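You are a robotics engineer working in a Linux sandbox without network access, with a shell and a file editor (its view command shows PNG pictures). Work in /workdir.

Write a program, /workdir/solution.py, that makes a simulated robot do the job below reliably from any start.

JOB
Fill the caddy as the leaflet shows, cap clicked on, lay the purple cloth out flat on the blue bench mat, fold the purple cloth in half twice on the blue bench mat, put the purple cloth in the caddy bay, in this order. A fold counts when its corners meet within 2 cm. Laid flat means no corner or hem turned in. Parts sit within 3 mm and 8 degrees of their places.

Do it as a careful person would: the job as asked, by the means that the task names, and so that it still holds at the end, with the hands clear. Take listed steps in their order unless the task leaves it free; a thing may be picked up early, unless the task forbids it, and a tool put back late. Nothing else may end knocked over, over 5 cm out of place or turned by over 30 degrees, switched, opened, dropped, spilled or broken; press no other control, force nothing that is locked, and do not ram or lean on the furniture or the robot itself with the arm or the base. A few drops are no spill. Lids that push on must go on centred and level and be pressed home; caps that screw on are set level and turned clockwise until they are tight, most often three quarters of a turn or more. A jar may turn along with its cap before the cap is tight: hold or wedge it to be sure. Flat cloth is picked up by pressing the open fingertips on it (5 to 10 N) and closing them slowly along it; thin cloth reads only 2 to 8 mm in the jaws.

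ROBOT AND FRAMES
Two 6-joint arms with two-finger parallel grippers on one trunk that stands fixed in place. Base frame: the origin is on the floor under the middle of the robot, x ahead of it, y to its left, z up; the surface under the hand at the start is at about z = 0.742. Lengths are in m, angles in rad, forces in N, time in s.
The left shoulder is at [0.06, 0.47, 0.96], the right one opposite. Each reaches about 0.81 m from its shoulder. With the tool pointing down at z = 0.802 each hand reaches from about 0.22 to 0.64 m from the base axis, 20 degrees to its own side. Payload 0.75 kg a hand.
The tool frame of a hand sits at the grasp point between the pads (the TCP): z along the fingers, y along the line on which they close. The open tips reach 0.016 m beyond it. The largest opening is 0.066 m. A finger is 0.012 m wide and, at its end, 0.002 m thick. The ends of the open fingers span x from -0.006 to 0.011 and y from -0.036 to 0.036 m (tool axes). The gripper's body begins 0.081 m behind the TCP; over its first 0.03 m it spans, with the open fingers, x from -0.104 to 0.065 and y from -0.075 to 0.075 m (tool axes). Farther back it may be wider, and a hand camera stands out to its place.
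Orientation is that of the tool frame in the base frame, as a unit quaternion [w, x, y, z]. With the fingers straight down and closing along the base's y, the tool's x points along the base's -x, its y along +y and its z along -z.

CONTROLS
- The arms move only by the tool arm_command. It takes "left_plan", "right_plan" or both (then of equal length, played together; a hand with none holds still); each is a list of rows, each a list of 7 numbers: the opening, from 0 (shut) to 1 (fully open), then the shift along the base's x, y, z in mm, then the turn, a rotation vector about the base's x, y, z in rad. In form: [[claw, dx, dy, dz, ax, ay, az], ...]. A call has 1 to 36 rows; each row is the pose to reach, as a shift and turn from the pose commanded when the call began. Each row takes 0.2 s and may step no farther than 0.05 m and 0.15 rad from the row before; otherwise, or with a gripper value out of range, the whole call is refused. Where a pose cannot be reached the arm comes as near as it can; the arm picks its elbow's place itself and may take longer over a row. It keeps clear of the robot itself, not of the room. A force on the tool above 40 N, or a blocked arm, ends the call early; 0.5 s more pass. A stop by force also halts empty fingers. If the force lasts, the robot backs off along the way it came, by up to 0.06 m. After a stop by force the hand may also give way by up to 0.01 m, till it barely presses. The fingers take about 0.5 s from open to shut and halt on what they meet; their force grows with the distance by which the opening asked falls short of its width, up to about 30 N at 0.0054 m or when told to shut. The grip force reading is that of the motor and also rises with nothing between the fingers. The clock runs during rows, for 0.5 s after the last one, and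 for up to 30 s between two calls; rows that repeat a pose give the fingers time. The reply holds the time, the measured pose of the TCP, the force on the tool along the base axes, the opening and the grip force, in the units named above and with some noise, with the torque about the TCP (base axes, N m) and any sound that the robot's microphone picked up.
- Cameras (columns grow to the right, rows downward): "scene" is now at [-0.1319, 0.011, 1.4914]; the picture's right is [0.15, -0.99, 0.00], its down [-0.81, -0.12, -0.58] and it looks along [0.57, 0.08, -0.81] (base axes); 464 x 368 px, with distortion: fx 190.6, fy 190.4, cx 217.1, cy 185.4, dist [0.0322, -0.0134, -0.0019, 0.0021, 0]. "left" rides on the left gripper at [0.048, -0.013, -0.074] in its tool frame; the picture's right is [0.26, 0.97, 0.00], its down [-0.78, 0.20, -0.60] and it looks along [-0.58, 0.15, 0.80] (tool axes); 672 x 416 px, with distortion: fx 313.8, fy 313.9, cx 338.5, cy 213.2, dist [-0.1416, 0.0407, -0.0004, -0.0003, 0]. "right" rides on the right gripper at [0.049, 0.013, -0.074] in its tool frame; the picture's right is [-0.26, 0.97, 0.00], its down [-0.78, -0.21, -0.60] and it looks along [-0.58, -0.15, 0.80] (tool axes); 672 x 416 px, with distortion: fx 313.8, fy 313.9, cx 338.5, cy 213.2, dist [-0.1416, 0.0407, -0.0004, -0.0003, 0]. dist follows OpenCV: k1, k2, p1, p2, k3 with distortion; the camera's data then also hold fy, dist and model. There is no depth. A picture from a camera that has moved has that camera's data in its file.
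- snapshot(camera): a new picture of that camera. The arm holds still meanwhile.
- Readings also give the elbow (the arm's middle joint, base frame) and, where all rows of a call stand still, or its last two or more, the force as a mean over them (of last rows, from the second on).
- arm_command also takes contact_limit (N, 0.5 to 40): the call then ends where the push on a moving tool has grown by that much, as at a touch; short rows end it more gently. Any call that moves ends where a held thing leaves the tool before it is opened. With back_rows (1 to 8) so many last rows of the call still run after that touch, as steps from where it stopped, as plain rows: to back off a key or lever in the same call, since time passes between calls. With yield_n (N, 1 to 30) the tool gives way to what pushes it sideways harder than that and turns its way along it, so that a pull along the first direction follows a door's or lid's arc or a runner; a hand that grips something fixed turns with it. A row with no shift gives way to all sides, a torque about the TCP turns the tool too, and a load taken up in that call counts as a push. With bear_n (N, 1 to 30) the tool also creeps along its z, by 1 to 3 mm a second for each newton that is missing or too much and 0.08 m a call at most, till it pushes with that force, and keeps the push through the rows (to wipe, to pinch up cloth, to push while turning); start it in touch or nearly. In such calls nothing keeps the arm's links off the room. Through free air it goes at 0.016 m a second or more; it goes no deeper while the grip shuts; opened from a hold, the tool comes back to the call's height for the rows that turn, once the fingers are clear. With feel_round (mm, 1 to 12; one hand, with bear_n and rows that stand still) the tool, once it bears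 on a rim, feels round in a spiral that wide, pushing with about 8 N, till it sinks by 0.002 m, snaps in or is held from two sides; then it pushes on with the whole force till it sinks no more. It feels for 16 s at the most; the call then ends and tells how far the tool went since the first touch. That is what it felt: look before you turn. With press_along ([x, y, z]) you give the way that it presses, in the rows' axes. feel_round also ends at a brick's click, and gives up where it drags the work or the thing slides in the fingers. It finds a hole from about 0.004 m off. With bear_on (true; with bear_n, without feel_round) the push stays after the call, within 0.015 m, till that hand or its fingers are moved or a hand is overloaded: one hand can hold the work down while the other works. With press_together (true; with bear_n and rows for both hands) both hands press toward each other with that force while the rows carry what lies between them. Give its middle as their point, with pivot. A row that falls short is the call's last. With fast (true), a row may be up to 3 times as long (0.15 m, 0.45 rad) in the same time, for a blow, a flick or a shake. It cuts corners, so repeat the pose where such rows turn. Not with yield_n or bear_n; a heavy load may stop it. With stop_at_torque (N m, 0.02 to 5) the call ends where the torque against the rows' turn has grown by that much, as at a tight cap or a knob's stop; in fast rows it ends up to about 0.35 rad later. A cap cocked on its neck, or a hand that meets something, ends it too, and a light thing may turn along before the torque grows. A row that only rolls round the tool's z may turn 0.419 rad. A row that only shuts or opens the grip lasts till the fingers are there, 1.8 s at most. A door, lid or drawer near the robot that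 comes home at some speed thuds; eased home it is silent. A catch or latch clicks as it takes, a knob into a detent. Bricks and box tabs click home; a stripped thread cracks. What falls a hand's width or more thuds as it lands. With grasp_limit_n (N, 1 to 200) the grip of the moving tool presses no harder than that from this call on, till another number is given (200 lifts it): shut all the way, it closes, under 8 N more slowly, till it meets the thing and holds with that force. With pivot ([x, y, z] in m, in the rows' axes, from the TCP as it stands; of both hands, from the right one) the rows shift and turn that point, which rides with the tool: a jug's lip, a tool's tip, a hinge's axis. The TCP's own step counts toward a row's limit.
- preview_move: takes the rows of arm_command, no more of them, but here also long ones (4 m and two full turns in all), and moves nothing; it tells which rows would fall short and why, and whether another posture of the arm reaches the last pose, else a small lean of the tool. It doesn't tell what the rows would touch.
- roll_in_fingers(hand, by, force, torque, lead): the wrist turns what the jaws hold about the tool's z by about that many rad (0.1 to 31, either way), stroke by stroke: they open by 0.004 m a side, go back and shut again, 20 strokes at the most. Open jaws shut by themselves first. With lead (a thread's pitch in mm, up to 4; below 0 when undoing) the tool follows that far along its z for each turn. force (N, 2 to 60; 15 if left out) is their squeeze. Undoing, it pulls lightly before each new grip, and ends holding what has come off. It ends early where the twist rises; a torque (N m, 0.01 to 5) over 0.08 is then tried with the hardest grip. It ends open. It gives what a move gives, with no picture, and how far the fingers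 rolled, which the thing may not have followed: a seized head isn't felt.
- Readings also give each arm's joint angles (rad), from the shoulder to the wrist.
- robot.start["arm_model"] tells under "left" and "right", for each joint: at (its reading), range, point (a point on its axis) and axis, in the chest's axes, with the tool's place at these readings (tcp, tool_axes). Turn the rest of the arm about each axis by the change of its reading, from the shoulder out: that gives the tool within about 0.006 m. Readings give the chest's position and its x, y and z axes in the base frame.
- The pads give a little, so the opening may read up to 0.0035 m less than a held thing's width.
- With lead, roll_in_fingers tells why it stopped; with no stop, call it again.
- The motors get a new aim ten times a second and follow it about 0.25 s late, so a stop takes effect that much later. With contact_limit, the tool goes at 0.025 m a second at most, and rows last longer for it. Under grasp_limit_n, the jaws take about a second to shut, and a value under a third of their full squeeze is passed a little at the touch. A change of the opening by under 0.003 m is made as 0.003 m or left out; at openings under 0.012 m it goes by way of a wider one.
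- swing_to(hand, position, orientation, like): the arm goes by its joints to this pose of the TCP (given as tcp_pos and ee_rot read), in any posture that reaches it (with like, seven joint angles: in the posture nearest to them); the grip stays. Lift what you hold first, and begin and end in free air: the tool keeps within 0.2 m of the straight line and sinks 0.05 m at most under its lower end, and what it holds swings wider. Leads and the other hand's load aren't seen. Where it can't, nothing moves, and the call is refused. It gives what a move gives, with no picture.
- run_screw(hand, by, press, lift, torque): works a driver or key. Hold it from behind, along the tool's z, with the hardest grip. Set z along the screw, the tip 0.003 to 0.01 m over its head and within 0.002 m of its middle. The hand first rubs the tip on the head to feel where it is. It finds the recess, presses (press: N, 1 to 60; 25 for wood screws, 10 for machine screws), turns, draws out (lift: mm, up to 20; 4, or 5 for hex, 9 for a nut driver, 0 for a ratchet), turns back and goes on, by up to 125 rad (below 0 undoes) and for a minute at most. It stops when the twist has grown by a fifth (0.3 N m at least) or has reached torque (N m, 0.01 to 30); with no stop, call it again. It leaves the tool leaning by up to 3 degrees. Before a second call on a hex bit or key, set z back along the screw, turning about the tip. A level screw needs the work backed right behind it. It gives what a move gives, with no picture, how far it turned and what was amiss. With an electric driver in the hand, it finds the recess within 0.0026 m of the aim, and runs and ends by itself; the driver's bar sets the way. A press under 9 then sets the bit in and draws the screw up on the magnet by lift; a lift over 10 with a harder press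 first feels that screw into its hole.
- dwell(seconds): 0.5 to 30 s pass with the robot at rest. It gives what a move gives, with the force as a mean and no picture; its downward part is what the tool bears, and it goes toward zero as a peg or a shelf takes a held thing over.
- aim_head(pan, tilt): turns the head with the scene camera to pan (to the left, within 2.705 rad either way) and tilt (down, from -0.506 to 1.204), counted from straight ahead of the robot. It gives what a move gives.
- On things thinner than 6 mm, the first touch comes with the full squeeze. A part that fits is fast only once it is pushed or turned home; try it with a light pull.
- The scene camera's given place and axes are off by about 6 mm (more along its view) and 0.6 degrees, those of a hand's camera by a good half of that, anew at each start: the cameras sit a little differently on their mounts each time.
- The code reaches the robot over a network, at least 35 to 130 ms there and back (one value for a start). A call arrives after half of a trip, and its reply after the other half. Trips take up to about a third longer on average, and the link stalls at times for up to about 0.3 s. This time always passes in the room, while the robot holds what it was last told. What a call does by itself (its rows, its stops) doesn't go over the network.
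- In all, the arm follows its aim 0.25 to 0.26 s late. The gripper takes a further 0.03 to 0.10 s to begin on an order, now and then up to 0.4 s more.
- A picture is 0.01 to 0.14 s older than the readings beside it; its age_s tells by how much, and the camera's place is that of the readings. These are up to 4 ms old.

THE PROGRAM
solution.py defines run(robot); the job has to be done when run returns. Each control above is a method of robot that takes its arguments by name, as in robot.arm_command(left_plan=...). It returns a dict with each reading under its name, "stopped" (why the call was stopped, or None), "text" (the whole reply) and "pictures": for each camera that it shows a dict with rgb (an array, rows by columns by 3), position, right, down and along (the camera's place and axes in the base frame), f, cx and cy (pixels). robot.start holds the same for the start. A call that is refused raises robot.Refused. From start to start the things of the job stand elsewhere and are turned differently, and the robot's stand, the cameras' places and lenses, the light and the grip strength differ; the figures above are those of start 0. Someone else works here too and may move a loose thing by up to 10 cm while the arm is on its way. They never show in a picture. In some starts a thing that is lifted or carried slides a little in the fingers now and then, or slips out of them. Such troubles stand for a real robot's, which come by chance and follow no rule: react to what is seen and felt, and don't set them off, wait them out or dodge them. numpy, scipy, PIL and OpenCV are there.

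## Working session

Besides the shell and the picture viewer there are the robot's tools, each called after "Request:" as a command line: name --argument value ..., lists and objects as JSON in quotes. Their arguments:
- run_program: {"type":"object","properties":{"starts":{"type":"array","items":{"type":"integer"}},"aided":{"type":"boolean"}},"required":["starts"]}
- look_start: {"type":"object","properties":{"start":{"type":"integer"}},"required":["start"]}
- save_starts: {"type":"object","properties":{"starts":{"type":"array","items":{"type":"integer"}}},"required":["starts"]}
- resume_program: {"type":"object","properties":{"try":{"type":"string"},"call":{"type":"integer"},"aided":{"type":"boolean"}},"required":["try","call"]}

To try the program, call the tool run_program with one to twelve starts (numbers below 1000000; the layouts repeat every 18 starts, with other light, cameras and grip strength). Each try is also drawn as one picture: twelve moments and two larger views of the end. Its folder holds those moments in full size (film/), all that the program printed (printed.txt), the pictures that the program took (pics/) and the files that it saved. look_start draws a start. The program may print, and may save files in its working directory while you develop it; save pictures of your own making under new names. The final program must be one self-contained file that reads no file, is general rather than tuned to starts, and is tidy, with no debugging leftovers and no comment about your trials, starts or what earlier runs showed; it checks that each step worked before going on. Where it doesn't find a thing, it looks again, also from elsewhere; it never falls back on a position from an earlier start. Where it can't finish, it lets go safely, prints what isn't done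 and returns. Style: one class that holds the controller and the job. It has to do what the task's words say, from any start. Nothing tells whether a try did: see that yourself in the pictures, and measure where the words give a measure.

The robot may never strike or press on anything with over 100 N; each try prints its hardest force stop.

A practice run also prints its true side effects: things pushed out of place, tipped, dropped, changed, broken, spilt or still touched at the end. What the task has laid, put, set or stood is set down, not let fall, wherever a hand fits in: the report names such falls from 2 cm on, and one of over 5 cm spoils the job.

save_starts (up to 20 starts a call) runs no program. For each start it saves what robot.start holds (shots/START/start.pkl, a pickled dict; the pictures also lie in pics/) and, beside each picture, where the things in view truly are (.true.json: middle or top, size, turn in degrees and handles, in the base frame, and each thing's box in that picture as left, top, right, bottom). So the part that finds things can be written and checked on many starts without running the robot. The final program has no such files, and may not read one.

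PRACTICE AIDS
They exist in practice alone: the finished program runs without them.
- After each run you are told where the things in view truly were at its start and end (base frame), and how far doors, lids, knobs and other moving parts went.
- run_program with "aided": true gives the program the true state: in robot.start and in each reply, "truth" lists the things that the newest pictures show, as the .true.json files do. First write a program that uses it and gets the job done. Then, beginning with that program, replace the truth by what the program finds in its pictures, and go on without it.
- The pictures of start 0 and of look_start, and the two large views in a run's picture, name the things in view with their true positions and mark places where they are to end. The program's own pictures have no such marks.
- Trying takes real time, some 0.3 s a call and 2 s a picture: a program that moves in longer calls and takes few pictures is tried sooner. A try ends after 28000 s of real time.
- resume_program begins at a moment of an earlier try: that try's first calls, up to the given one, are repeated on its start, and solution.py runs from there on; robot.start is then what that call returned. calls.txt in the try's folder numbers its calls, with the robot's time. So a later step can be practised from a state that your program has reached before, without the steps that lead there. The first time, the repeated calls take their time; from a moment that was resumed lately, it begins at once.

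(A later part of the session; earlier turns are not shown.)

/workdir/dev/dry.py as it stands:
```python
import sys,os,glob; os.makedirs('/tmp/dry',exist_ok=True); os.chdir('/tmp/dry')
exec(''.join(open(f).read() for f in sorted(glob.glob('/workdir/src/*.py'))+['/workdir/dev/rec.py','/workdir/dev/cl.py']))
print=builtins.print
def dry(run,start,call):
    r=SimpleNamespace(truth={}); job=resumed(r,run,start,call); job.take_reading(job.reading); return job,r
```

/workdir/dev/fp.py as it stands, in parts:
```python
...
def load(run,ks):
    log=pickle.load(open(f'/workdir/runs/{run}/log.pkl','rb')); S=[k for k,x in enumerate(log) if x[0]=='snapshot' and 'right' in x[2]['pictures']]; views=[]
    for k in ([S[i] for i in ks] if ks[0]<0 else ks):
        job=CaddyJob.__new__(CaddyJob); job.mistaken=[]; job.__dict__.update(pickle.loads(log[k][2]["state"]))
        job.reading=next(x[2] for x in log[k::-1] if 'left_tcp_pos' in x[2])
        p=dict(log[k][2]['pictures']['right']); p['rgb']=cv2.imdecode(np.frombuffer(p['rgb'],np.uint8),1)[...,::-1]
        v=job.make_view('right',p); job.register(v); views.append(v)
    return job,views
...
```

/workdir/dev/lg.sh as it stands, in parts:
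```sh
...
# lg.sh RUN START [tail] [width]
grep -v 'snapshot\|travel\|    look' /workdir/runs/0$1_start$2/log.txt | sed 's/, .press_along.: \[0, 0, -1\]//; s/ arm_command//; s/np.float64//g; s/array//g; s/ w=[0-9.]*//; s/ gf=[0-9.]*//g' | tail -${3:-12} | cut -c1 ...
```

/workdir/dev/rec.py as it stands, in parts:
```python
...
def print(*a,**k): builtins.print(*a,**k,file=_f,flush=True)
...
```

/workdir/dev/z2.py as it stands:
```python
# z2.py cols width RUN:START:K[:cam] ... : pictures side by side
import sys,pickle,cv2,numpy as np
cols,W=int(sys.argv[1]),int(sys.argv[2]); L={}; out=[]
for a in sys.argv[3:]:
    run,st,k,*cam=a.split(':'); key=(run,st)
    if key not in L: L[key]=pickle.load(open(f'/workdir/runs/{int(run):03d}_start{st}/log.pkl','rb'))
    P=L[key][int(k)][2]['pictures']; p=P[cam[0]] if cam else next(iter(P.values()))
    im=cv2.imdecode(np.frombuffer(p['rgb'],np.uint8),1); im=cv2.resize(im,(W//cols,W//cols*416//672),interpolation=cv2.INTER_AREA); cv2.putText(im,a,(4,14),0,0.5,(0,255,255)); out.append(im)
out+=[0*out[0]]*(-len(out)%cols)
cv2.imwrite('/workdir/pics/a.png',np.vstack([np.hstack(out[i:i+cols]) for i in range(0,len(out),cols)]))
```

Request:
run_program --starts '[308,310,412,457,438,113,410,408,405,411,13,414]' --aided true

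```text
start 308: the program ran to its end; ended at 571 s after 260 calls; force stops 0; side effects: none; picture: runs/127_start308/film.png
truly, at the start (base frame, m): screen cleaner bottle middle [0.666, -0.368, 0.791], turned 75.0 degrees; swab tube middle [0.611, -0.436, 0.784], turned -158.0 degrees; dust brush middle [0.513, -0.465, 0.793], turned -114.0 degrees; spray cap middle [0.558, -0.4, 0.756], turned -14.0 degrees; purple cloth middle [0.383, 0.35, 0.755], its own corners [[0.433, 0.406, 0.746], [0.349, 0.379, 0.741], [0.28, 0.267, 0.741], [0.486, 0.322, 0.741]], 26% lying open; blue bench mat top [0.455, -0.15, 0.742], turned -90.0 degrees; caddy bay top [0.301, -0.335, 0.746], turned -90.0 degrees; cleaning caddy middle [0.335, -0.335, 0.757], turned -90.0 degrees; leaflet middle [0.657, -0.084, 0.875], turned -105.0 degrees
truly, at the end (base frame, m): screen cleaner bottle middle [0.429, -0.277, 0.795], turned 29.0 degrees; swab tube middle [0.43, -0.338, 0.788], turned -113.0 degrees; dust brush middle [0.43, -0.397, 0.797], turned -118.0 degrees; spray cap middle [0.429, -0.277, 0.834], turned -3.0 degrees; purple cloth middle [0.282, -0.34, 0.751], its own corners [[0.207, -0.272, 0.749], [0.206, -0.272, 0.751], [0.213, -0.289, 0.759], [0.21, -0.273, 0.747]], 26% lying open; blue bench mat top [0.455, -0.15, 0.742], turned -90.0 degrees; caddy bay top [0.295, -0.338, 0.746], turned -90.0 degrees; red scrap tray middle [0.38, 0.57, 0.754], turned -90.0 degrees; cleaning caddy middle [0.329, -0.338, 0.757], turned -90.0 degrees; back cover middle [0.385, -0.755, 0.748], turned -95.0 degrees; slim battery middle [0.53, -0.665, 0.756], turned -90.0 degrees; grey bumper middle [0.314, 0.795, 0.771], turned -90.0 degrees; phone bezel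 middle [0.38, 0.795, 0.77], turned -90.0 degrees; cracked display middle [0.38, 0.795, 0.768], turned -90.0 degrees; rugged phone body middle [0.38, 0.795, 0.763], turned -90.0 degrees; main board middle [0.53, -0.755, 0.756], turned -90.0 degrees

start 310: the program ran to its end; ended at 567 s after 252 calls; force stops 0; side effects: none; picture: runs/127_start310/film.png
truly, at the start (base frame, m): screen cleaner bottle middle [0.631, -0.42, 0.791], turned -35.0 degrees; swab tube middle [0.456, -0.118, 0.784], turned 104.0 degrees; dust brush middle [0.559, -0.341, 0.793], turned -82.0 degrees; spray cap middle [0.516, -0.353, 0.756], turned -91.0 degrees; purple cloth middle [0.394, 0.265, 0.756], its own corners [[0.419, 0.337, 0.75], [0.363, 0.266, 0.741], [0.353, 0.152, 0.743], [0.487, 0.291, 0.741]], 23% lying open; blue bench mat top [0.455, -0.15, 0.742], turned -90.0 degrees; caddy bay top [0.301, -0.335, 0.746], turned -90.0 degrees; cleaning caddy middle [0.335, -0.335, 0.757], turned -90.0 degrees; leaflet middle [0.646, -0.018, 0.875], turned -88.0 degrees
truly, at the end (base frame, m): screen cleaner bottle middle [0.433, -0.276, 0.795], turned -13.0 degrees; swab tube middle [0.433, -0.336, 0.788], turned 110.0 degrees; dust brush middle [0.432, -0.397, 0.797], turned -57.0 degrees; spray cap middle [0.433, -0.276, 0.834], turned -77.0 degrees; purple cloth middle [0.271, -0.352, 0.754], its own corners [[0.199, -0.344, 0.779], [0.196, -0.325, 0.791], [0.199, -0.328, 0.793], [0.201, -0.316, 0.764]], 24% lying open; blue bench mat top [0.455, -0.15, 0.742], turned -90.0 degrees; caddy bay top [0.298, -0.336, 0.746], turned -90.0 degrees; red scrap tray middle [0.38, 0.57, 0.754], turned -90.0 degrees; cleaning caddy middle [0.332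, -0.336, 0.757], turned -90.0 degrees; back cover middle [0.385, -0.755, 0.748], turned -95.0 degrees; slim battery middle [0.53, -0.665, 0.756], turned -90.0 degrees; grey bumper middle [0.313, 0.795, 0.771], turned -90.0 degrees; phone bezel middle [0.38, 0.795, 0.77], turned -90.0 degrees; cracked display middle [0.38, 0.795, 0.768], turned -90.0 degrees; rugged phone body middle [0.38, 0.795, 0.763], turned -90.0 degrees; main board middle [0.53, -0.755, 0.756], turned -90.0 degrees

start 412: the program ran to its end; ended at 673 s after 283 calls; force stops 0; side effects: cc cloth is still touched; picture: runs/127_start412/film.png
truly, at the start (base frame, m): screen cleaner bottle middle [0.549, -0.109, 0.791], turned -117.0 degrees; swab tube middle [0.661, -0.3, 0.784], turned -77.0 degrees; dust brush middle [0.616, -0.318, 0.793], turned -96.0 degrees; spray cap middle [0.627, -0.242, 0.756], turned -105.0 degrees; purple cloth middle [0.49, 0.391, 0.756], its own corners [[0.51, 0.469, 0.746], [0.453, 0.399, 0.741], [0.454, 0.267, 0.747], [0.608, 0.421, 0.741]], 28% lying open; blue bench mat top [0.555, -0.1, 0.742], turned -90.0 degrees; caddy bay top [0.401, -0.285, 0.746], turned -90.0 degrees; back cover middle [0.485, -0.705, 0.748], turned -95.0 degrees; phone frame middle [0.485, -0.805, 0.745], turned -86.0 degrees; main board middle [0.63, -0.705, 0.756], turned -90.0 degrees; charging board middle [0.63, -0.795, 0.756], turned -90.0 degrees; leaflet middle [0.744, 0.037, 0.875], turned -103.0 degrees
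truly, at the end (base frame, m): screen cleaner bottle middle [0.528, -0.227, 0.795], turned -122.0 degrees; swab tube middle [0.532, -0.287, 0.788], turned -62.0 degrees; dust brush middle [0.535, -0.348, 0.797], turned -107.0 degrees; spray cap middle [0.528, -0.227, 0.834], turned -38.0 degrees; purple cloth middle [0.42, 0.014, 0.754], its own corners [[0.598, 0.115, 0.751], [0.476, -0.139, 0.745], [0.273, -0.065, 0.81], [0.389, 0.144, 0.745]], 68% lying open; blue bench mat top [0.555, -0.1, 0.742], turned -90.0 degrees; caddy bay top [0.397, -0.296, 0.746], turned -87.0 degrees; cleaning caddy middle [0.431, -0.294, 0.757], turned -87.0 degrees; back cover middle [0.485, -0.705, 0.748], turned -95.0 degrees; slim battery middle [0.63, -0.615, 0.756], turned -90.0 degrees; phone frame middle [0.485, -0.805, 0.745], turned -86.0 degrees
RuntimeError: wall time over

start 457: the program ran to its end; ended at 676 s after 297 calls; force stops 2, the hardest at 43 N; side effects: none; picture: runs/127_start457/film.png
truly, at the start (base frame, m): screen cleaner bottle middle [0.524, -0.116, 0.791], turned -113.0 degrees; swab tube middle [0.557, -0.457, 0.784], turned -145.0 degrees; dust brush middle [0.55, -0.333, 0.793], turned -67.0 degrees; spray cap middle [0.564, -0.403, 0.756], turned 70.0 degrees; purple cloth middle [0.367, 0.273, 0.756], its own corners [[0.397, 0.337, 0.743], [0.324, 0.292, 0.741], [0.297, 0.167, 0.747], [0.485, 0.293, 0.741]], 29% lying open; blue bench mat top [0.455, -0.15, 0.742], turned -90.0 degrees; caddy bay top [0.301, -0.335, 0.746], turned -90.0 degrees; back cover middle [0.385, -0.755, 0.748], turned -95.0 degrees; phone frame middle [0.385, -0.855, 0.745], turned -86.0 degrees; main board middle [0.53, -0.755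, 0.756], turned -90.0 degrees; board rest middle [0.53, -0.755, 0.747], turned -90.0 degrees; charging board middle [0.53, -0.845, 0.756], turned -90.0 degrees; slim battery middle [0.53, -0.665, 0.756], turned -90.0 degrees; leaflet middle [0.688, -0.062, 0.875], turned -93.0 degrees
truly, at the end (base frame, m): screen cleaner bottle middle [0.394, -0.128, 0.795], turned -175.0 degrees; swab tube middle [0.346, -0.165, 0.788], turned -149.0 degrees; dust brush middle [0.299, -0.203, 0.797], turned -108.0 degrees; spray cap middle [0.394, -0.128, 0.834], turned 170.0 degrees; purple cloth middle [0.284, -0.03, 0.756], its own corners [[0.33, 0.01, 0.747], [0.283, 0.05, 0.747], [0.291, 0.086, 0.779], [0.333, 0.006, 0.747]], 26% lying open; blue bench mat top [0.455, -0.15, 0.742], turned -90.0 degrees; caddy bay top [0.263, -0.059, 0.746], turned -142.0 degrees; red scrap tray middle [0.38, 0.57, 0.754], turned -90.0 degrees; back cover middle [0.385, -0.755, 0.748], turned -95.0 degrees; slim battery middle [0.53, -0.665, 0.756], turned -90.0 degrees; grey bumper middle [0.314, 0.795, 0.771], turned -90.0 degrees; phone bezel middle [0.38, 0.795, 0.77], turned -90.0 degrees; cracked display middle [0.38, 0.795, 0.768], turned -90.0 degrees; rugged phone body middle [0.38, 0.795, 0.763], turned -90.0 degrees; orange bumper middle [0.446, 0.795, 0.771], turned -90.0 degrees; main board middle [0.53, -0.755, 0.756], turned -90.0 degrees
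RuntimeError: wall time over

start 438: the program ran to its end; ended at 508 s after 232 calls; force stops 0; side effects: none; picture: runs/127_start438/film.png
truly, at the start (base frame, m): screen cleaner bottle middle [0.472, -0.297, 0.791], turned 28.0 degrees; swab tube middle [0.611, -0.378, 0.784], turned 118.0 degrees; dust brush middle [0.638, -0.473, 0.793], turned -91.0 degrees; spray cap middle [0.565, -0.447, 0.756], turned -152.0 degrees; purple cloth middle [0.426, 0.267, 0.757], its own corners [[0.435, 0.346, 0.747], [0.392, 0.273, 0.741], [0.416, 0.135, 0.741], [0.525, 0.319, 0.741]], 27% lying open; blue bench mat top [0.455, -0.25, 0.742], turned -90.0 degrees; caddy bay top [0.301, -0.435, 0.746], turned -90.0 degrees; cleaning caddy middle [0.335, -0.435, 0.757], turned -90.0 degrees; leaflet middle [0.649, -0.087, 0.875], turned -100.0 degrees
truly, at the end (base frame, m): screen cleaner bottle middle [0.429, -0.374, 0.795], turned 5.0 degrees; swab tube middle [0.429, -0.434, 0.788], turned 154.0 degrees; dust brush middle [0.429, -0.495, 0.797], turned -80.0 degrees; spray cap middle [0.429, -0.374, 0.834], turned -150.0 degrees; purple cloth middle [0.294, -0.43, 0.752], its own corners [[0.231, -0.359, 0.748], [0.237, -0.344, 0.763], [0.23, -0.366, 0.762], [0.238, -0.362, 0.747]], 27% lying open; blue bench mat top [0.455, -0.25, 0.742], turned -90.0 degrees; caddy bay top [0.295, -0.435, 0.746], turned -90.0 degrees; cleaning caddy middle [0.329, -0.435, 0.757], turned -90.0 degrees; red scrap tray middle [0.38, 0.47, 0.754], turned -90.0 degrees; grey bumper middle [0.314, 0.695, 0.771], turned -90.0 degrees; phone bezel middle [0.38, 0.695, 0.77], turned -90.0 degrees; cracked display middle [0.38, 0.695, 0.768], turned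 -90.0 degrees; rugged phone body middle [0.38, 0.695, 0.763], turned -90.0 degrees; orange bumper middle [0.446, 0.695, 0.771], turned -90.0 degrees; slim battery middle [0.53, -0.765, 0.756], turned -90.0 degrees

start 113: the program ran to its end; ended at 757 s after 321 calls; force stops 0; side effects: cc cloth is still touched; picture: runs/127_start113/film.png
truly, at the start (base frame, m): screen cleaner bottle middle [0.647, -0.424, 0.791], turned -117.0 degrees; swab tube middle [0.618, -0.549, 0.784], turned -84.0 degrees; dust brush middle [0.651, -0.476, 0.793], turned -113.0 degrees; spray cap middle [0.559, -0.263, 0.756], turned 166.0 degrees; purple cloth middle [0.451, 0.186, 0.754], its own corners [[0.46, 0.247, 0.744], [0.408, 0.181, 0.741], [0.442, 0.055, 0.743], [0.541, 0.257, 0.741]], 29% lying open; blue bench mat top [0.555, -0.25, 0.742], turned -90.0 degrees; caddy bay top [0.401, -0.435, 0.746], turned -90.0 degrees; cleaning caddy middle [0.435, -0.435, 0.757], turned -90.0 degrees
truly, at the end (base frame, m): screen cleaner bottle middle [0.535, -0.376, 0.795], turned -59.0 degrees; spray cap middle [0.535, -0.376, 0.834], turned 154.0 degrees; purple cloth middle [0.419, -0.077, 0.745], its own corners [[0.305, 0.072, 0.742], [0.305, -0.214, 0.743], [0.529, -0.228, 0.743], [0.535, 0.069, 0.743]], 87% lying open; blue bench mat top [0.555, -0.25, 0.742], turned -90.0 degrees; caddy bay top [0.401, -0.437, 0.746], turned -89.0 degrees; cleaning caddy middle [0.435, -0.436, 0.757], turned -89.0 degrees; red scrap tray middle [0.48, 0.47, 0.754], turned -90.0 degrees
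RuntimeError: wall time over

start 410: the program ran to its end; ended at 697 s after 281 calls; force stops 0; side effects: cc cloth is still touched; picture: runs/127_start410/film.png
truly, at the start (base frame, m): screen cleaner bottle middle [0.589, -0.455, 0.791], turned 55.0 degrees; swab tube middle [0.4, -0.164, 0.784], turned -137.0 degrees; dust brush middle [0.623, -0.32, 0.793], turned -86.0 degrees; spray cap middle [0.539, -0.289, 0.756], turned -70.0 degrees; purple cloth middle [0.372, 0.242, 0.755], its own corners [[0.412, 0.306, 0.75], [0.34, 0.272, 0.741], [0.276, 0.137, 0.743], [0.491, 0.246, 0.741]], 32% lying open; blue bench mat top [0.455, -0.15, 0.742], turned -90.0 degrees; caddy bay top [0.301, -0.335, 0.746], turned -90.0 degrees; back cover middle [0.385, -0.755, 0.748], turned -95.0 degrees; phone frame middle [0.385, -0.855, 0.745], turned -86.0 degrees; leaflet middle [0.581, -0.005, 0.875], turned -87.0 degrees; main board middle [0.53, -0.755, 0.756], turned -90.0 degrees; board rest middle [0.53, -0.755, 0.747], turned -90.0 degrees; charging board middle [0.53, -0.845, 0.756], turned -90.0 degrees; slim battery middle [0.53, -0.665, 0.756], turned -90.0 degrees
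truly, at the end (base frame, m): screen cleaner bottle middle [0.433, -0.279, 0.795], turned 80.0 degrees; swab tube middle [0.432, -0.339, 0.788], turned -130.0 degrees; dust brush middle [0.432, -0.399, 0.797], turned -62.0 degrees; spray cap middle [0.433, -0.279, 0.834], turned -64.0 degrees; purple cloth middle [0.297, -0.015, 0.753], its own corners [[0.255, -0.048, 0.749], [0.296, 0.002, 0.743], [0.271, -0.079, 0.743], [0.342, 0.123, 0.755]], 26% lying open; blue bench mat top [0.455, -0.15, 0.742], turned -90.0 degrees; caddy bay top [0.298, -0.338, 0.746], turned -90.0 degrees; cleaning caddy middle [0.332, -0.338, 0.757], turned -90.0 degrees; leaflet middle [0.581, -0.005, 0.875], turned -87.0 degrees; back cover middle [0.385, -0.755, 0.748], turned -95.0 degrees; slim battery middle [0.53, -0.665, 0.756], turned -90.0 degrees; main board middle [0.53, -0.755, 0.756], turned -90.0 degrees; board rest middle [0.53, -0.755, 0.747], turned -90.0 degrees
RuntimeError: wall time over

start 408: the program ran to its end; ended at 488 s after 221 calls; force stops 0; side effects: none; picture: runs/127_start408/film.png
truly, at the start (base frame, m): screen cleaner bottle middle [0.5, -0.089, 0.791], turned 172.0 degrees; swab tube middle [0.445, -0.139, 0.784], turned -153.0 degrees; dust brush middle [0.618, -0.312, 0.793], turned -84.0 degrees; spray cap middle [0.559, -0.374, 0.756], turned 31.0 degrees; purple cloth middle [0.424, 0.384, 0.756], its own corners [[0.418, 0.46, 0.741], [0.382, 0.39, 0.741], [0.396, 0.269, 0.759], [0.527, 0.431, 0.741]], 27% lying open; blue bench mat top [0.455, -0.1, 0.742], turned -90.0 degrees; caddy bay top [0.301, -0.285, 0.746], turned -90.0 degrees; cleaning caddy middle [0.335, -0.285, 0.757], turned -90.0 degrees
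truly, at the end (base frame, m): screen cleaner bottle middle [0.43, -0.231, 0.795], turned 163.0 degrees; swab tube middle [0.43, -0.29, 0.788], turned -154.0 degrees; dust brush middle [0.428, -0.35, 0.797], turned -59.0 degrees; spray cap middle [0.43, -0.231, 0.834], turned 52.0 degrees; purple cloth middle [0.312, -0.305, 0.753], its own corners [[0.259, -0.224, 0.749], [0.292, -0.217, 0.757], [0.249, -0.231, 0.761], [0.265, -0.216, 0.749]], 26% lying open; blue bench mat top [0.455, -0.1, 0.742], turned -90.0 degrees; caddy bay top [0.295, -0.288, 0.746], turned -91.0 degrees; red scrap tray middle [0.38, 0.62, 0.754], turned -90.0 degrees; cleaning caddy middle [0.329, -0.288, 0.757], turned -91.0 degrees; back cover middle [0.385, -0.705, 0.748], turned -95.0 degrees; slim battery middle [0.53, -0.615, 0.756], turned -90.0 degrees; main board middle [0.53, -0.705, 0.756], turned -90.0 degrees; board rest middle [0.53, -0.705, 0.747], turned -90.0 degrees; phone frame middle [0.385, -0.805, 0.745], turned -86.0 degrees; grey bumper middle [0.314, 0.845, 0.771], turned -90.0 degrees

start 405: the program ran to its end; ended at 776 s after 326 calls; force stops 0; side effects: cc cloth is still touched; picture: runs/127_start405/film.png
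truly, at the start (base frame, m): screen cleaner bottle middle [0.522, -0.335, 0.791], turned -36.0 degrees; swab tube middle [0.415, -0.062, 0.784], turned 108.0 degrees; dust brush middle [0.638, -0.372, 0.793], turned -108.0 degrees; spray cap middle [0.471, -0.143, 0.756], turned 44.0 degrees; purple cloth middle [0.377, 0.302, 0.758], its own corners [[0.41, 0.368, 0.745], [0.345, 0.301, 0.741], [0.339, 0.184, 0.743], [0.489, 0.315, 0.741]], 26% lying open; blue bench mat top [0.455, -0.15, 0.742], turned -90.0 degrees; caddy bay top [0.301, -0.335, 0.746], turned -90.0 degrees; back cover middle [0.385, -0.755, 0.748], turned -95.0 degrees; phone frame middle [0.385, -0.855, 0.745], turned -86.0 degrees; main board middle [0.53, -0.755, 0.756], turned -90.0 degrees; board rest middle [0.53, -0.755, 0.747], turned -90.0 degrees; slim battery middle [0.53, -0.665, 0.756], turned -90.0 degrees; charging board middle [0.53, -0.845, 0.756], turned -90.0 degrees
truly, at the end (base frame, m): screen cleaner bottle middle [0.433, -0.277, 0.795], turned -24.0 degrees; swab tube middle [0.432, -0.338, 0.788], turned 111.0 degrees; dust brush middle [0.432, -0.397, 0.797], turned -154.0 degrees; spray cap middle [0.433, -0.277, 0.834], turned 33.0 degrees; purple cloth middle [0.431, 0.004, 0.744], its own corners [[0.341, 0.152, 0.742], [0.336, -0.135, 0.742], [0.572, -0.148, 0.743], [0.579, 0.149, 0.747]], 88% lying open; blue bench mat top [0.455, -0.15, 0.742], turned -90.0 degrees; caddy bay top [0.298, -0.336, 0.746], turned -91.0 degrees; cleaning caddy middle [0.332, -0.337, 0.757], turned -91.0 degrees; leaflet middle [0.72, -0.133, 0.875], turned -91.0 degrees; red scrap tray middle [0.38, 0.57, 0.754], turned -90.0 degrees
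RuntimeError: wall time over

start 411: the program ran to its end; ended at 551 s after 245 calls; force stops 0; side effects: none; picture: runs/127_start411/film.png
truly, at the start (base frame, m): screen cleaner bottle middle [0.437, -0.096, 0.791], turned 176.0 degrees; swab tube middle [0.617, -0.427, 0.784], turned 80.0 degrees; dust brush middle [0.613, -0.305, 0.793], turned -84.0 degrees; spray cap middle [0.594, -0.363, 0.756], turned 103.0 degrees; purple cloth middle [0.396, 0.32, 0.758], its own corners [[0.428, 0.386, 0.745], [0.352, 0.325, 0.741], [0.337, 0.214, 0.741], [0.506, 0.327, 0.746]], 26% lying open; blue bench mat top [0.455, -0.15, 0.742], turned -90.0 degrees; caddy bay top [0.301, -0.335, 0.746], turned -90.0 degrees; cleaning caddy middle [0.335, -0.335, 0.757], turned -90.0 degrees; leaflet middle [0.663, -0.012, 0.875], turned -103.0 degrees
truly, at the end (base frame, m): screen cleaner bottle middle [0.429, -0.279, 0.795], turned 158.0 degrees; swab tube middle [0.429, -0.34, 0.788], turned 125.0 degrees; dust brush middle [0.429, -0.399, 0.797], turned -60.0 degrees; spray cap middle [0.429, -0.279, 0.834], turned 150.0 degrees; purple cloth middle [0.277, -0.349, 0.75], its own corners [[0.198, -0.306, 0.748], [0.201, -0.272, 0.748], [0.2, -0.276, 0.754], [0.199, -0.309, 0.747]], 28% lying open; blue bench mat top [0.455, -0.15, 0.742], turned -90.0 degrees; caddy bay top [0.295, -0.339, 0.746], turned -90.0 degrees; red scrap tray middle [0.38, 0.57, 0.754], turned -90.0 degrees; cleaning caddy middle [0.329, -0.339, 0.757], turned -90.0 degrees; back cover middle [0.385, -0.755, 0.748], turned -95.0 degrees; slim battery middle [0.53, -0.665, 0.756], turned -90.0 degrees; grey bumper middle [0.314, 0.795, 0.771], turned -90.0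 degrees; phone bezel middle [0.38, 0.795, 0.77], turned -90.0 degrees; cracked display middle [0.38, 0.795, 0.768], turned -90.0 degrees; rugged phone body middle [0.38, 0.795, 0.763], turned -90.0 degrees; main board middle [0.53, -0.755, 0.756], turned -90.0 degrees

start 13: the program ran to its end; ended at 290 s after 156 calls; force stops 0; side effects: none; picture: runs/127_start13/film.png
truly, at the start (base frame, m): screen cleaner bottle middle [0.531, -0.405, 0.791], turned -111.0 degrees; swab tube middle [0.381, -0.279, 0.784], turned 59.0 degrees; dust brush middle [0.522, -0.5, 0.793], turned -109.0 degrees; purple cloth middle [0.331, 0.155, 0.757], its own corners [[0.37, 0.212, 0.742], [0.291, 0.171, 0.741], [0.262, 0.057, 0.749], [0.446, 0.16, 0.741]], 26% lying open; blue bench mat top [0.455, -0.25, 0.742], turned -90.0 degrees; caddy bay top [0.301, -0.435, 0.746], turned -90.0 degrees; back cover middle [0.385, -0.855, 0.748], turned -95.0 degrees; leaflet middle [0.637, -0.143, 0.875], turned -96.0 degrees; phone frame middle [0.385, -0.955, 0.745], turned -86.0 degrees; slim battery middle [0.53, -0.765, 0.756], turned -90.0 degrees; main board middle [0.53, -0.855, 0.756], turned -90.0 degrees; board rest middle [0.53, -0.855, 0.747], turned -90.0 degrees
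truly, at the end (base frame, m): screen cleaner bottle middle [0.432, -0.381, 0.795], turned -75.0 degrees; swab tube middle [0.431, -0.44, 0.788], turned 76.0 degrees; dust brush middle [0.431, -0.5, 0.797], turned -94.0 degrees; spray cap middle [0.432, -0.381, 0.834], turned -125.0 degrees; purple cloth middle [0.331, 0.155, 0.757], its own corners [[0.37, 0.212, 0.742], [0.291, 0.171, 0.741], [0.262, 0.057, 0.749], [0.446, 0.16, 0.741]], 26% lying open; blue bench mat top [0.455, -0.25, 0.742], turned -90.0 degrees; caddy bay top [0.297, -0.439, 0.746], turned -91.0 degrees; cleaning caddy middle [0.331, -0.439, 0.757], turned -91.0 degrees; red scrap tray middle [0.38, 0.47, 0.754], turned -90.0 degrees; slim battery middle [0.53, -0.765, 0.756], turned -90.0 degrees

start 414: the program ran to its end; ended at 705 s after 292 calls; force stops 0; side effects: cc cloth is still touched; picture: runs/127_start414/film.png
truly, at the start (base frame, m): screen cleaner bottle middle [0.642, -0.187, 0.791], turned -162.0 degrees; swab tube middle [0.524, -0.137, 0.784], turned 7.0 degrees; dust brush middle [0.622, -0.36, 0.793], turned -84.0 degrees; spray cap middle [0.526, -0.056, 0.756], turned 154.0 degrees; purple cloth middle [0.462, 0.302, 0.757], its own corners [[0.501, 0.352, 0.741], [0.418, 0.321, 0.741], [0.394, 0.195, 0.751], [0.58, 0.312, 0.741]], 27% lying open; blue bench mat top [0.555, -0.1, 0.742], turned -90.0 degrees; caddy bay top [0.401, -0.285, 0.746], turned -90.0 degrees; back cover middle [0.485, -0.705, 0.748], turned -95.0 degrees; phone frame middle [0.485, -0.805, 0.745], turned -86.0 degrees; main board middle [0.63, -0.705, 0.756], turned -90.0 degrees; board rest middle [0.63, -0.705, 0.747], turned -90.0 degrees; charging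 board middle [0.63, -0.795, 0.756], turned -90.0 degrees; slim battery middle [0.63, -0.615, 0.756], turned -90.0 degrees
truly, at the end (base frame, m): screen cleaner bottle middle [0.535, -0.229, 0.795], turned -132.0 degrees; swab tube middle [0.535, -0.288, 0.788], turned 23.0 degrees; dust brush middle [0.534, -0.349, 0.797], turned -85.0 degrees; spray cap middle [0.535, -0.229, 0.834], turned -168.0 degrees; purple cloth middle [0.34, 0.027, 0.749], its own corners [[0.366, 0.161, 0.743], [0.447, 0.035, 0.743], [0.29, -0.175, 0.749], [0.435, 0.042, 0.757]], 38% lying open; blue bench mat top [0.555, -0.1, 0.742], turned -90.0 degrees; caddy bay top [0.4, -0.287, 0.746], turned -90.0 degrees; cleaning caddy middle [0.434, -0.288, 0.757], turned -90.0 degrees; leaflet middle [0.799, -0.068, 0.875], turned -89.0 degrees
RuntimeError: wall time over
```

```bash
cd /workdir && cat > dev/b.sh <<'E'
#!/bin/sh
# b.sh RUN [starts]: one line a start
R=$(printf %03d $1); shift
for d in $(if [ $# -gt 0 ]; then for s in "$@"; do echo /workdir/runs/${R}_start$s; done; else ls -d /workdir/runs/${R}_start*; fi); do
echo "${d##*start}: $(grep -E '^(VIEWS|ACT (DRAG|HANG)|DONE flat|MISMATCH (packet|stowed)|TROUBLE|Not done|    SLIPPED|ACT stayed)' $d/log.txt | sed -E 's/^VIEWS ([0-9]+).*true ([0-9.]+|None).*/#\1:\2/; s/ACT DRAG.*/D/; s/ACT HANG (in|out).*/\1/; s/DONE flat \[([^]]*)\].*/FLAT[\1]/; s/MISMATCH (packet|stowed)[^[]*\[.* ([0-9]+)\] z.*/\1=\2/; s/ACT stayed ([0-9.]+).*/st\1/; s/TROUBLE (the )?/T:/; s/ +SLIPPED/SLIP/' | cut -c1-60 | tr '\n' ' ')"; done
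E
sh dev/b.sh 127
```

```text
113: #128:0.29 D #147:0.37 out #181:0.98 in #210:0.96 out #235:0.92 in #260:0.95 in #285:0.97 in #310:0.94 in 
13: #128:0.26 out T:right arm was stopped on its way T:right arm was stopped on its way T:right arm was stopped on its way T:right arm was stopped on its way T:right arm was stopped on its way T:right arm was stopped on its way T:right arm was stopped on its way T:right arm was stopped on its way T:right arm was stopped on its way T:right arm was stopped on its way T:right arm was stopped on its way T:right arm was stopped on its way T:right arm was stopped on its way T:right arm was stopped on its way T:right arm was stopped on its way T:right arm was stopped on its way T:right arm was stopped on its way T:right arm was stopped on its way T:right arm was stopped on its way T:right arm was stopped on its way T:right arm was stopped on its way T:right arm was stopped on its way T:right arm was stopped on its way T:right arm was stopped on its way Not done: laying flat, folding and stowing the cloth (the cl 
308: #126:0.26 D #144:0.4 out #170:0.95 in #194:1.0 FLAT[297. 298. 293. 289.] st0.0 #235:0.26 packet=22 #257:0.26 stowed=21 
310: #112:0.23 D #130:0.42 out #155:0.88 in #180:0.99 FLAT[296. 298. 295. 289.] st0.0 #226:0.27 packet=24 #249:0.24 stowed=32 
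405: #115:0.26 D #139:0.4 out #164:0.86 in #189:0.95 out #214:0.93 out #240:0.92 in #265:0.99 out #290:0.94 out #316:0.93 in 
408: #113:0.27 D #131:0.43 out #157:0.93 FLAT[296. 289. 280. 278.] st0.01 #199:0.26 packet=41 #218:0.26 stowed=45 
410: #112:0.32 in #136:0.52 D #154:0.3 in T:cloth was not carried all the way #172:0.18 D #190:0.37 D #209:0.32 in T:right arm was stopped on its way #215:0.32 D #233:0.3 D #254:0.34 D #272:0.27 D 
411: #111:0.26 D T:left arm was stopped on its way #130:0.42 out #156:0.92 in #180:1.0 FLAT[295. 298. 297. 298.] st0.0 #221:0.27 packet=31 #242:0.28 stowed=37 
412: #111:0.28 D #129:0.41 in #154:0.51 D #173:0.28 in #205:0.34 D #226:0.32 D #245:0.33 in #273:0.77 D 
414: #123:0.27 D T:left arm was stopped on its way #142:0.37 in #167:0.48 in #192:0.47 D #211:0.28 D #234:0.31 D #254:0.34 in #282:0.41 out 
438: #110:0.27 D #128:0.37 out #154:0.96 FLAT[295. 284. 292. 289.] st0.79 st0.0 #209:0.26 packet=22 #229:0.27 stowed=24 
457: #115:0.29 D #134:0.4 out #160:0.79 in T:pinch took no cloth #189:0.77 in #215:1.0 FLAT[297. 299. 295. 295.] st0.0 #254:0.27 packet=28 #276:0.26 stowed=22 T:cloth does not lie folded in the bay #280:0.26 D T:fingers did not get down to the cloth 
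```

```bash
cd /workdir && for s in 308 310 408 411 438 457; do echo "$s $(grep -E 'MISMATCH half|ACT stayed|ACT packet|ACT slide|   uv|MISMATCH stowed' runs/127_start$s/log.txt | sed -E 's/MISMATCH //; s/ACT //; s/, /,/g; s/ +/ /g; s/,29[0-9]//g;s/,30[0-9]//g;s/,28[0-9]//g' | cut -c1-90| tr '\n' '|')"; done; python3 - <<'E'
import pickle,numpy as np
for s in (308,310,408,411,438,457):
    L=pickle.load(open(f'/workdir/runs/127_start{s}/log.pkl','rb')); import re
    t=open(f'/workdir/runs/127_start{s}/log.txt').read().split('\n')
    i=[k for k,l in enumerate(t) if l.startswith('MISMATCH half')][0]; j=[k for k,l in enumerate(t) if l.startswith('ACT stayed')][0]
    k=int([re.match(r'  #(\d+) snap',l).group(1) for l in t[i:j] if re.match(r'  #(\d+) snap',l)][0])
    C=np.array([x for x in L[k][2]['truth'] if x['name']=='purple cloth'][0]['own_corners'])*1000
    o=np.argsort(C[:,1]); n,f=o[:2],o[2:]; a=C[f,:2].mean(0)-C[n,:2].mean(0); a/=np.linalg.norm(a); b=np.array([a[1],-a[0]])
    print(s,k,'hd',round(np.degrees(np.arctan2(a[1],a[0]))),[(int(c),round((C[c,:2]-C[g,:2].mean(0))@a),round((C[c,:2]-C[g,:2].mean(0))@b),round(C[c,2]-742)) for g in (n,f) for c in g])
E
```

```text
308 slide 0.0 [39,14]|slide 0.0 [23,37]|half 0.301 0.136 0.51 [6,10] z [1,5,1,1]|stayed 0.0 0.62 0.0036 [[234,50,-44],[6,24,37],[-6,25,16],[236,44,-44]]| uv [(-18,2,1),(1,4,2),(-17,14,12),(-15,7,1)]|packet [155. 167. 155. 149.] [ 6. 11. 5. 7.]|stowed -0.005 0.26 [2,4,6,20,20,21] z [7,9,17,5]| uv [(-84,68,7),(-85,68,9),(-78,51,17),(-81,67,5)]|
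310 slide 0.0 [36,13]|slide 2.4 [30,40]|half 0.301 0.135 0.47 [5,8] z [4,6,1,2]|stayed 0.0 0.37 0.0053 [[234,54,-46],[-21,32,9],[-19,36,0],[229,50,-49]]| uv [(-21,0,2),(-2,2,6),(-12,1,19),(-26,4,1)]|packet [152. 161. 153. 151.] [5. 4. 2. 3.]|stowed 0.013 0.25 [5,21,23,29,31,32] z [37,49,51,22]| uv [(-100,-6,37),(-103,13,49),(-100,10,51),(-98,22,22)]|
408 slide 0.0 [41,24]|slide 1.0 [37,35]|half 0.305 0.137 0.50 [11,30] z [3,5,5,2]|stayed 0.01 0.46 0.0029 [[245,63,-46],[3,14,14],[-20,36,4],[255,58,-47]]| uv [(-18,-5,3),(-3,24,12),(-29,-7,7),(-8,-1,1)]|packet [153. 154. 158. 159.] [11. 2. 2. 2.]|stowed 0.010 0.26 [10,17,25,28,35,45] z [7,15,19,7]| uv [(-35,66,7),(-2,74,15),(-45,59,19),(-29,75,7)]|
411 slide 0.0 [38,15]|slide 4.5 [38,43]|half 0.302 0.135 0.47 [2,5] z [2,4,1,1]|stayed 0.0 0.83 0.005 [[234,45,-38],[-19,35,12],[-10,36,-2],[235,44,-40]]| uv [(-34,7,2),(-5,9,4),(-13,6,9),(-35,7,1)]|packet [152. 169. 152. 144.] [9. 4. 3. 6.]|stowed 0.005 0.28 [3,7,31,34,34,37] z [6,6,12,5]| uv [(-100,33,6),(-97,67,6),(-98,63,12),(-99,30,5)]|
438 slide -8.3 [44,28]|slide 1.8 [33,39]|half 0.304 0.132 0.52 [10,11] z [2,5,4,1]|stayed 0.79 0.67 0.0081 [[245,59,-43],[-2,42,23],[-52,49,-39],[242,50,-43]]|stayed 0.0 0.81 0.0024 [[244,58,-40],[1,42,-4],[-21,30,9],[241,48,-40]]| uv [(-19,-1,3),(-9,1,18),(-12,8,14),(-22,7,1)]|packet [157. 162. 161. 138.] [15. 11. 13. 11.]|stowed -0.003 0.28 [8,16,17,22,23,24] z [6,21,20,5]| uv [(-66,79,6),(-60,94,21),(-67,72,20),(-59,76,5)]|
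457 slide 0.0 [38,18]|slide 2.9 [33,39]|half 0.304 0.130 0.53 [5,8] z [1,3,1,1]|stayed 0.0 0.62 0.004 [[245,66,-48],[-26,39,6],[-29,27,-4],[250,57,-48]]| uv [(-29,-2,1),(-8,-9,11),(-20,-5,27),(-27,4,1)]|packet [165. 161. 156. 143.] [6. 5. 4. 7.]|stowed 0.016 0.27 [5,13,18,18,21,22] z [7,13,21,5]| uv [(-28,71,7),(-32,88,13),(-35,79,21),(-23,70,5)]|
308 216 hd 68 [(1, -3, -3, 4), (2, 3, 3, 1), (0, -1, -3, 1), (3, 1, 3, 1)]
310 202 hd 70 [(2, -1, 0, 1), (1, 1, 0, 7), (3, -4, 2, 2), (0, 4, -2, 4)]
408 180 hd 22 [(1, -6, 14, 6), (2, 6, -14, 4), (3, 5, 3, 1), (0, -5, -3, 3)]
411 202 hd 69 [(2, -1, 1, 1), (1, 1, -1, 4), (3, -1, 0, 1), (0, 1, 0, 2)]
438 176 hd 40 [(2, -6, 1, 4), (1, 6, -1, 5), (3, -2, 4, 1), (0, 2, -4, 2)]
457 237 hd 34 [(2, 1, 2, 1), (1, -1, -2, 3), (3, 1, 4, 1), (0, -1, -4, 1)]
```

```bash
cd /workdir && cat dev/os.sh | tail -3; python3 dev/z2.py 6 1800 127:308:235 127:310:226 127:408:199 127:411:221 127:438:209 127:457:254 127:308:257 127:310:249 127:408:218 127:411:242 127:438:229 127:457:276
```

```text
#!/bin/sh
# os.sh COLS RUN START [first] [count] : ortho sheet of all cloth views
cd /workdir; python3 dev/ortho.py $1 $(grep '^VIEWS' runs/$(printf %03d $2)_start$3/log.txt | tail -n +${4:-1} | head -${5:-99} | awk -v r=$2 -v s=$3 '{print r":"s":"$2}')
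```

View /workdir/pics/a.png

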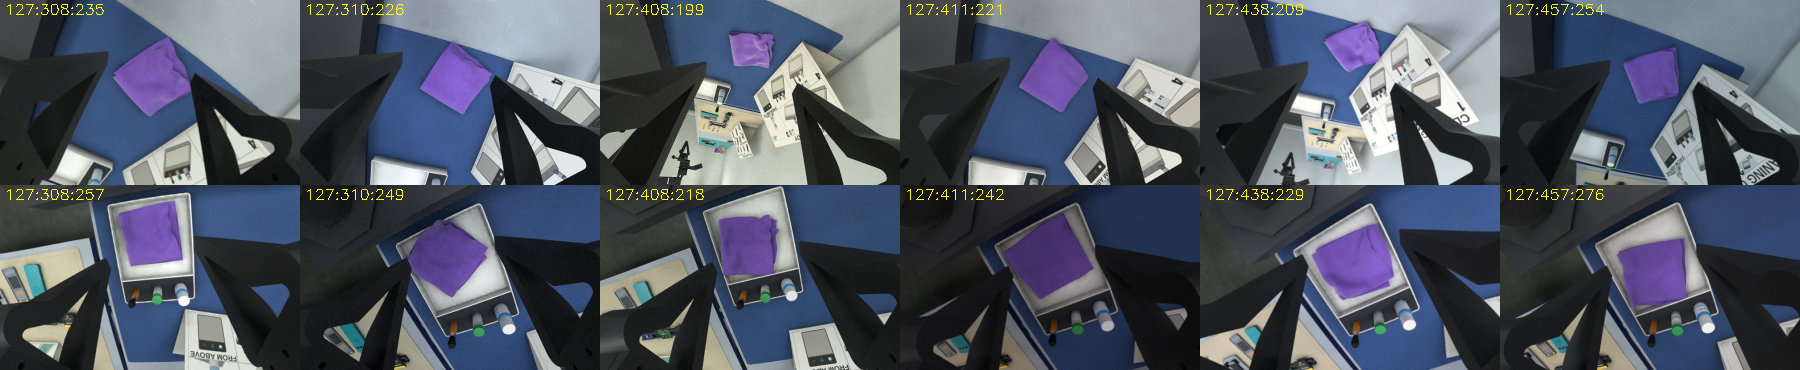

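```bash
cd /workdir && grep -n "def dry" dev/*.py | head -2; sed -n 1,30p dev/ortho.py | cut -c1-180 | grep -n "resize\|cols\|W" | head; python3 dev/ortho.py 6 $(for x in "113 3 6" "405 3 6"; do set -- $x; grep '^VIEWS' runs/127_start$1/log.txt | tail -n +$2 | head -$3 | awk -v s=$1 '{print "127:"s":"$2}'; done); python3 -c "
import cv2; im=cv2.imread('pics/a.png'); cv2.imwrite('pics/a.png',cv2.resize(im,(1800,1800*im.shape[0]//im.shape[1]),interpolation=cv2.INTER_AREA))"; for s in 113 405; do grep -E "ACT (true|lay|FLAT|HANG)" runs/127_start$s/log.txt | sed 's/ACT //; s/  */ /g; s/, /,/g' | cut -c1-42 | tr '\n' '|'; echo; done; sed -n '/^def lies_flat/,/^def [a-z]/p' src/30_cloth_vision.py
```

```text
dev/dry.py:4:def dry(run,start,call):
11:    c=o.centre; grid=ground_grid(c-half,c+half,cell,BENCH+0.002); acc=0; W=1e-9
14:        acc=acc+w[...,None]*np.stack([sample(np.ascontiguousarray(v.rgb[...,i]),px) for i in (2,1,0)],-1); W=W+w
15:    im=np.ascontiguousarray(np.clip(acc/W[...,None]*1.2,0,255).astype(np.uint8)[::-1,::-1]); n=im.shape[0]
lay 0.185 0.497|lay 0.185 0.497|lay 0.624 0.357|lay 0.185 0.497|HANG out 0.68 [(2,12),(3,4)]|true [289 284 293 298] [-1 2 1 4]|lay 0.624 0.357|HANG in 1.04 [(0,5),(1,8)]|true [236 291 296 299] [1 1 1 3]|lay 0.185 0.497|HANG out 1.24 [(2,9),(3,4)]|true [293 295 238 293] [1 2 1 1]|lay 0.624 0.357|HANG in 1.39 [(0,3),(1,7)]|true [263 298 266 297] [1 2 1 1]|lay 0.624 0.357|HANG in 1.32 [(0,4),(1,7)]|true [263 297 263 296] [1 1 1 1]|lay 0.624 0.357|HANG in 1.25 [(0,3),(1,6)]|true [263 294 262 296] [1 1 1 1]|lay 0.623 0.356|HANG in 1.30 [(0,4),(1,7)]|
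lay 0.185 0.497|lay 0.595 0.305|lay 0.595 0.305|lay 0.185 0.497|HANG out 0.62 [(2,19),(3,3)]|true [296 293 188 293] [1 4 1 1]|lay 0.595 0.305|HANG in 1.25 [(0,6),(1,9)]|true [295 289 263 297] [1 6 1 3]|lay 0.185 0.497|HANG out 1.39 [(2,6),(3,1)]|true [296 293 254 289] [ 1 12 9 1]|lay 0.185 0.497|HANG out 1.04 [(2,13),(3,1)]|true [297 293 229 289] [ 1 13 5 1]|lay 0.595 0.305|HANG in 1.02 [(0,4),(1,9)]|true [296 298 279 294] [1 9 3 5]|lay 0.185 0.497|HANG out 1.32 [(2,3),(3,2)]|true [265 298 263 296] [1 1 1 4]|lay 0.185 0.497|HANG out 1.33 [(2,6),(3,0)]|true [266 298 263 288] [1 1 1 4]|lay 0.595 0.305|HANG in 1.08 [(0,20),(1,22)]|
def lies_flat(outline, corners, curl):
    """Whether an outline is the cloth's full square, with no corner or hem turned in."""
    sides = np.linalg.norm(corners - np.roll(corners, 1, 0), axis=1)
    blunt = cKDTree(outline.points).query(corners)[0]
    print('FLAT?',(sides*1000).round(),(blunt*1000).round())
    return outline.area > 0.96 * CLOTH ** 2 and outline.seen.mean() > 0.9 and sides.min() > CLOTH - 0.012 and blunt.max() < curl
```

View /workdir/pics/a.png

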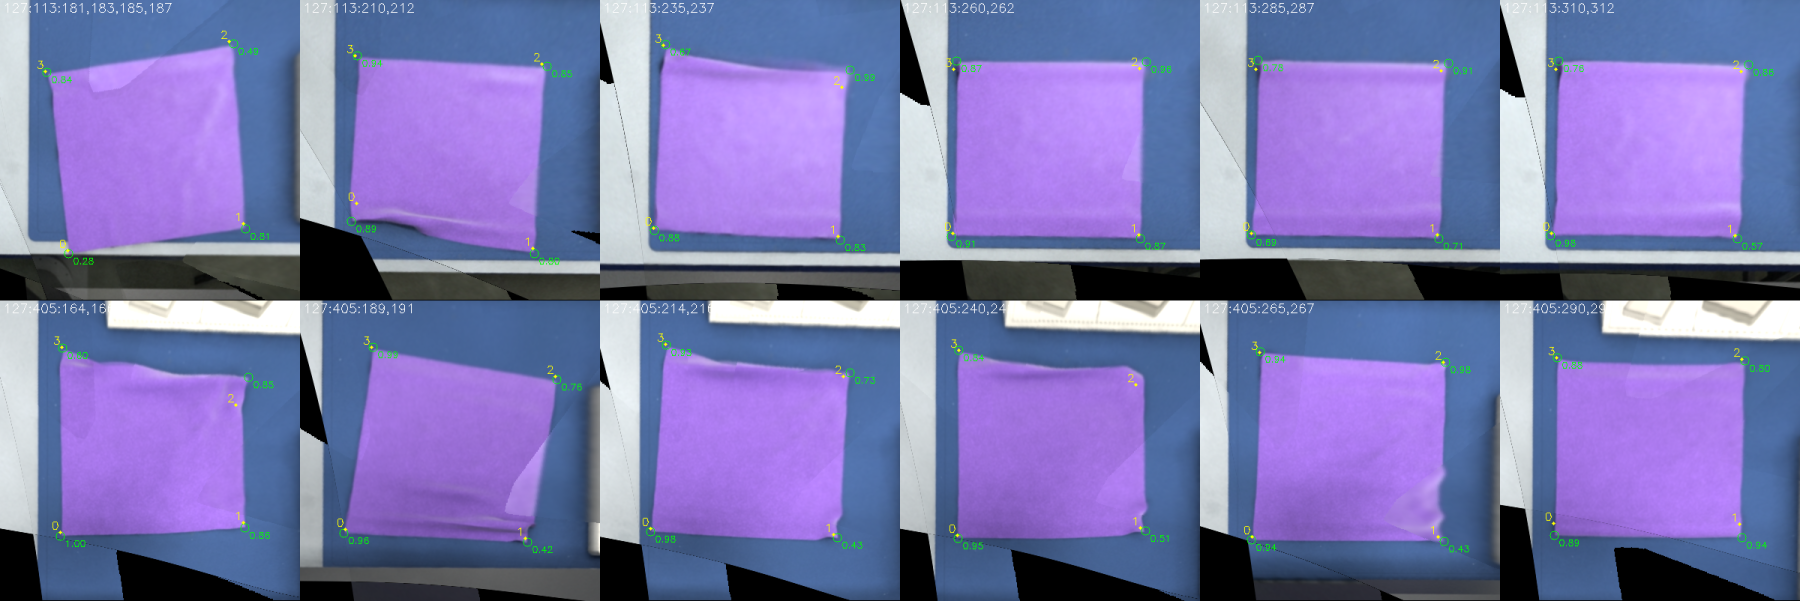

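```bash
cd /workdir && python3 dev/ortho.py 7 $(for x in "412 2 7" "414 2 7" "410 1 7"; do set -- $x; grep '^VIEWS' runs/127_start$1/log.txt | tail -n +$2 | head -$3 | awk -v s=$1 '{print "127:"s":"$2}'; done); python3 -c "
import cv2; im=cv2.imread('pics/a.png'); cv2.imwrite('pics/a.png',cv2.resize(im,(1750,1750*im.shape[0]//im.shape[1]),interpolation=cv2.INTER_AREA))"; for s in 412 414 410; do grep -E "ACT (DRAG|HANG|skip)" runs/127_start$s/log.txt | sed 's/ACT //; s/  */ /g; s/, /,/g; s/skip/s/' | cut -c1-42 | tr '\n' '|'; echo; done; grep -h -B3 -m1 "TROUBLE" runs/127_start13/log.txt runs/127_start411/log.txt runs/127_start410/log.txt | grep "  #" | cut -c1-330 | sed 's/F=[^]]*]//g; s/gf=[0-9.]*//g' | awk 'NR%2==0' | head -4
```

```text
s|s|s|DRAG [(2,8)]|s|HANG in 0.16 [(1,54),(2,6)]|s|s|DRAG [(2,6)]|HANG in 0.23 [(1,46),(2,8)]|DRAG [(2,7)]|DRAG [(2,5)]|HANG in 0.70 [(3,33),(2,3)]|s|DRAG [(2,27)]|
s|DRAG [(2,7)]|HANG in 0.48 [(1,47),(2,10)]|s|s|s|s|s|HANG in 0.16 [(0,80),(2,11)]|DRAG [(2,8)]|DRAG [(2,10)]|DRAG [(2,7)]|HANG in 0.22 [(0,68),(2,6)]|HANG out 0.34 [(2,11),(1,8)]|
s|HANG in 0.27 [(0,68),(2,8)]|DRAG [(0,85)]|s|s|s|HANG in 0.11 [(0,111),(2,6)]|DRAG [(0,39)]|DRAG [(0,32)]|HANG in 0.10 [(1,18),(2,44)]|DRAG [(2,43)]|s|s|DRAG [(2,24)]|DRAG [(0,1)]|DRAG [(2,32)]|
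  #126 t=244.8 arm_command l n=12 p=[0.3063, -0.0837, 0.7994]  gap=0.0446  {'bear_n': 4, 'press_along': [0, 0, -1]} w=8.1 
  #128 t=248.8 arm_command l n=25 p=[0.3293, -0.0476, 0.9063]  gap=0.066   w=1.6 left hand out of reach, approached as far as the arm can: row 6 (row 6: the arm is stretched; short by 0.007 m and 0.052 rad)
  #166 t=370.0 arm_command l n=25 p=[0.3482, 0.1108, 0.9541]  gap=0.0034  r n=25 p=[0.3413, -0.126, 0.9569]  gap=0.0002   w=20.1 stopped in row 15 (right hand): the held thing left the tool; the commanded pose is now the measured one
```

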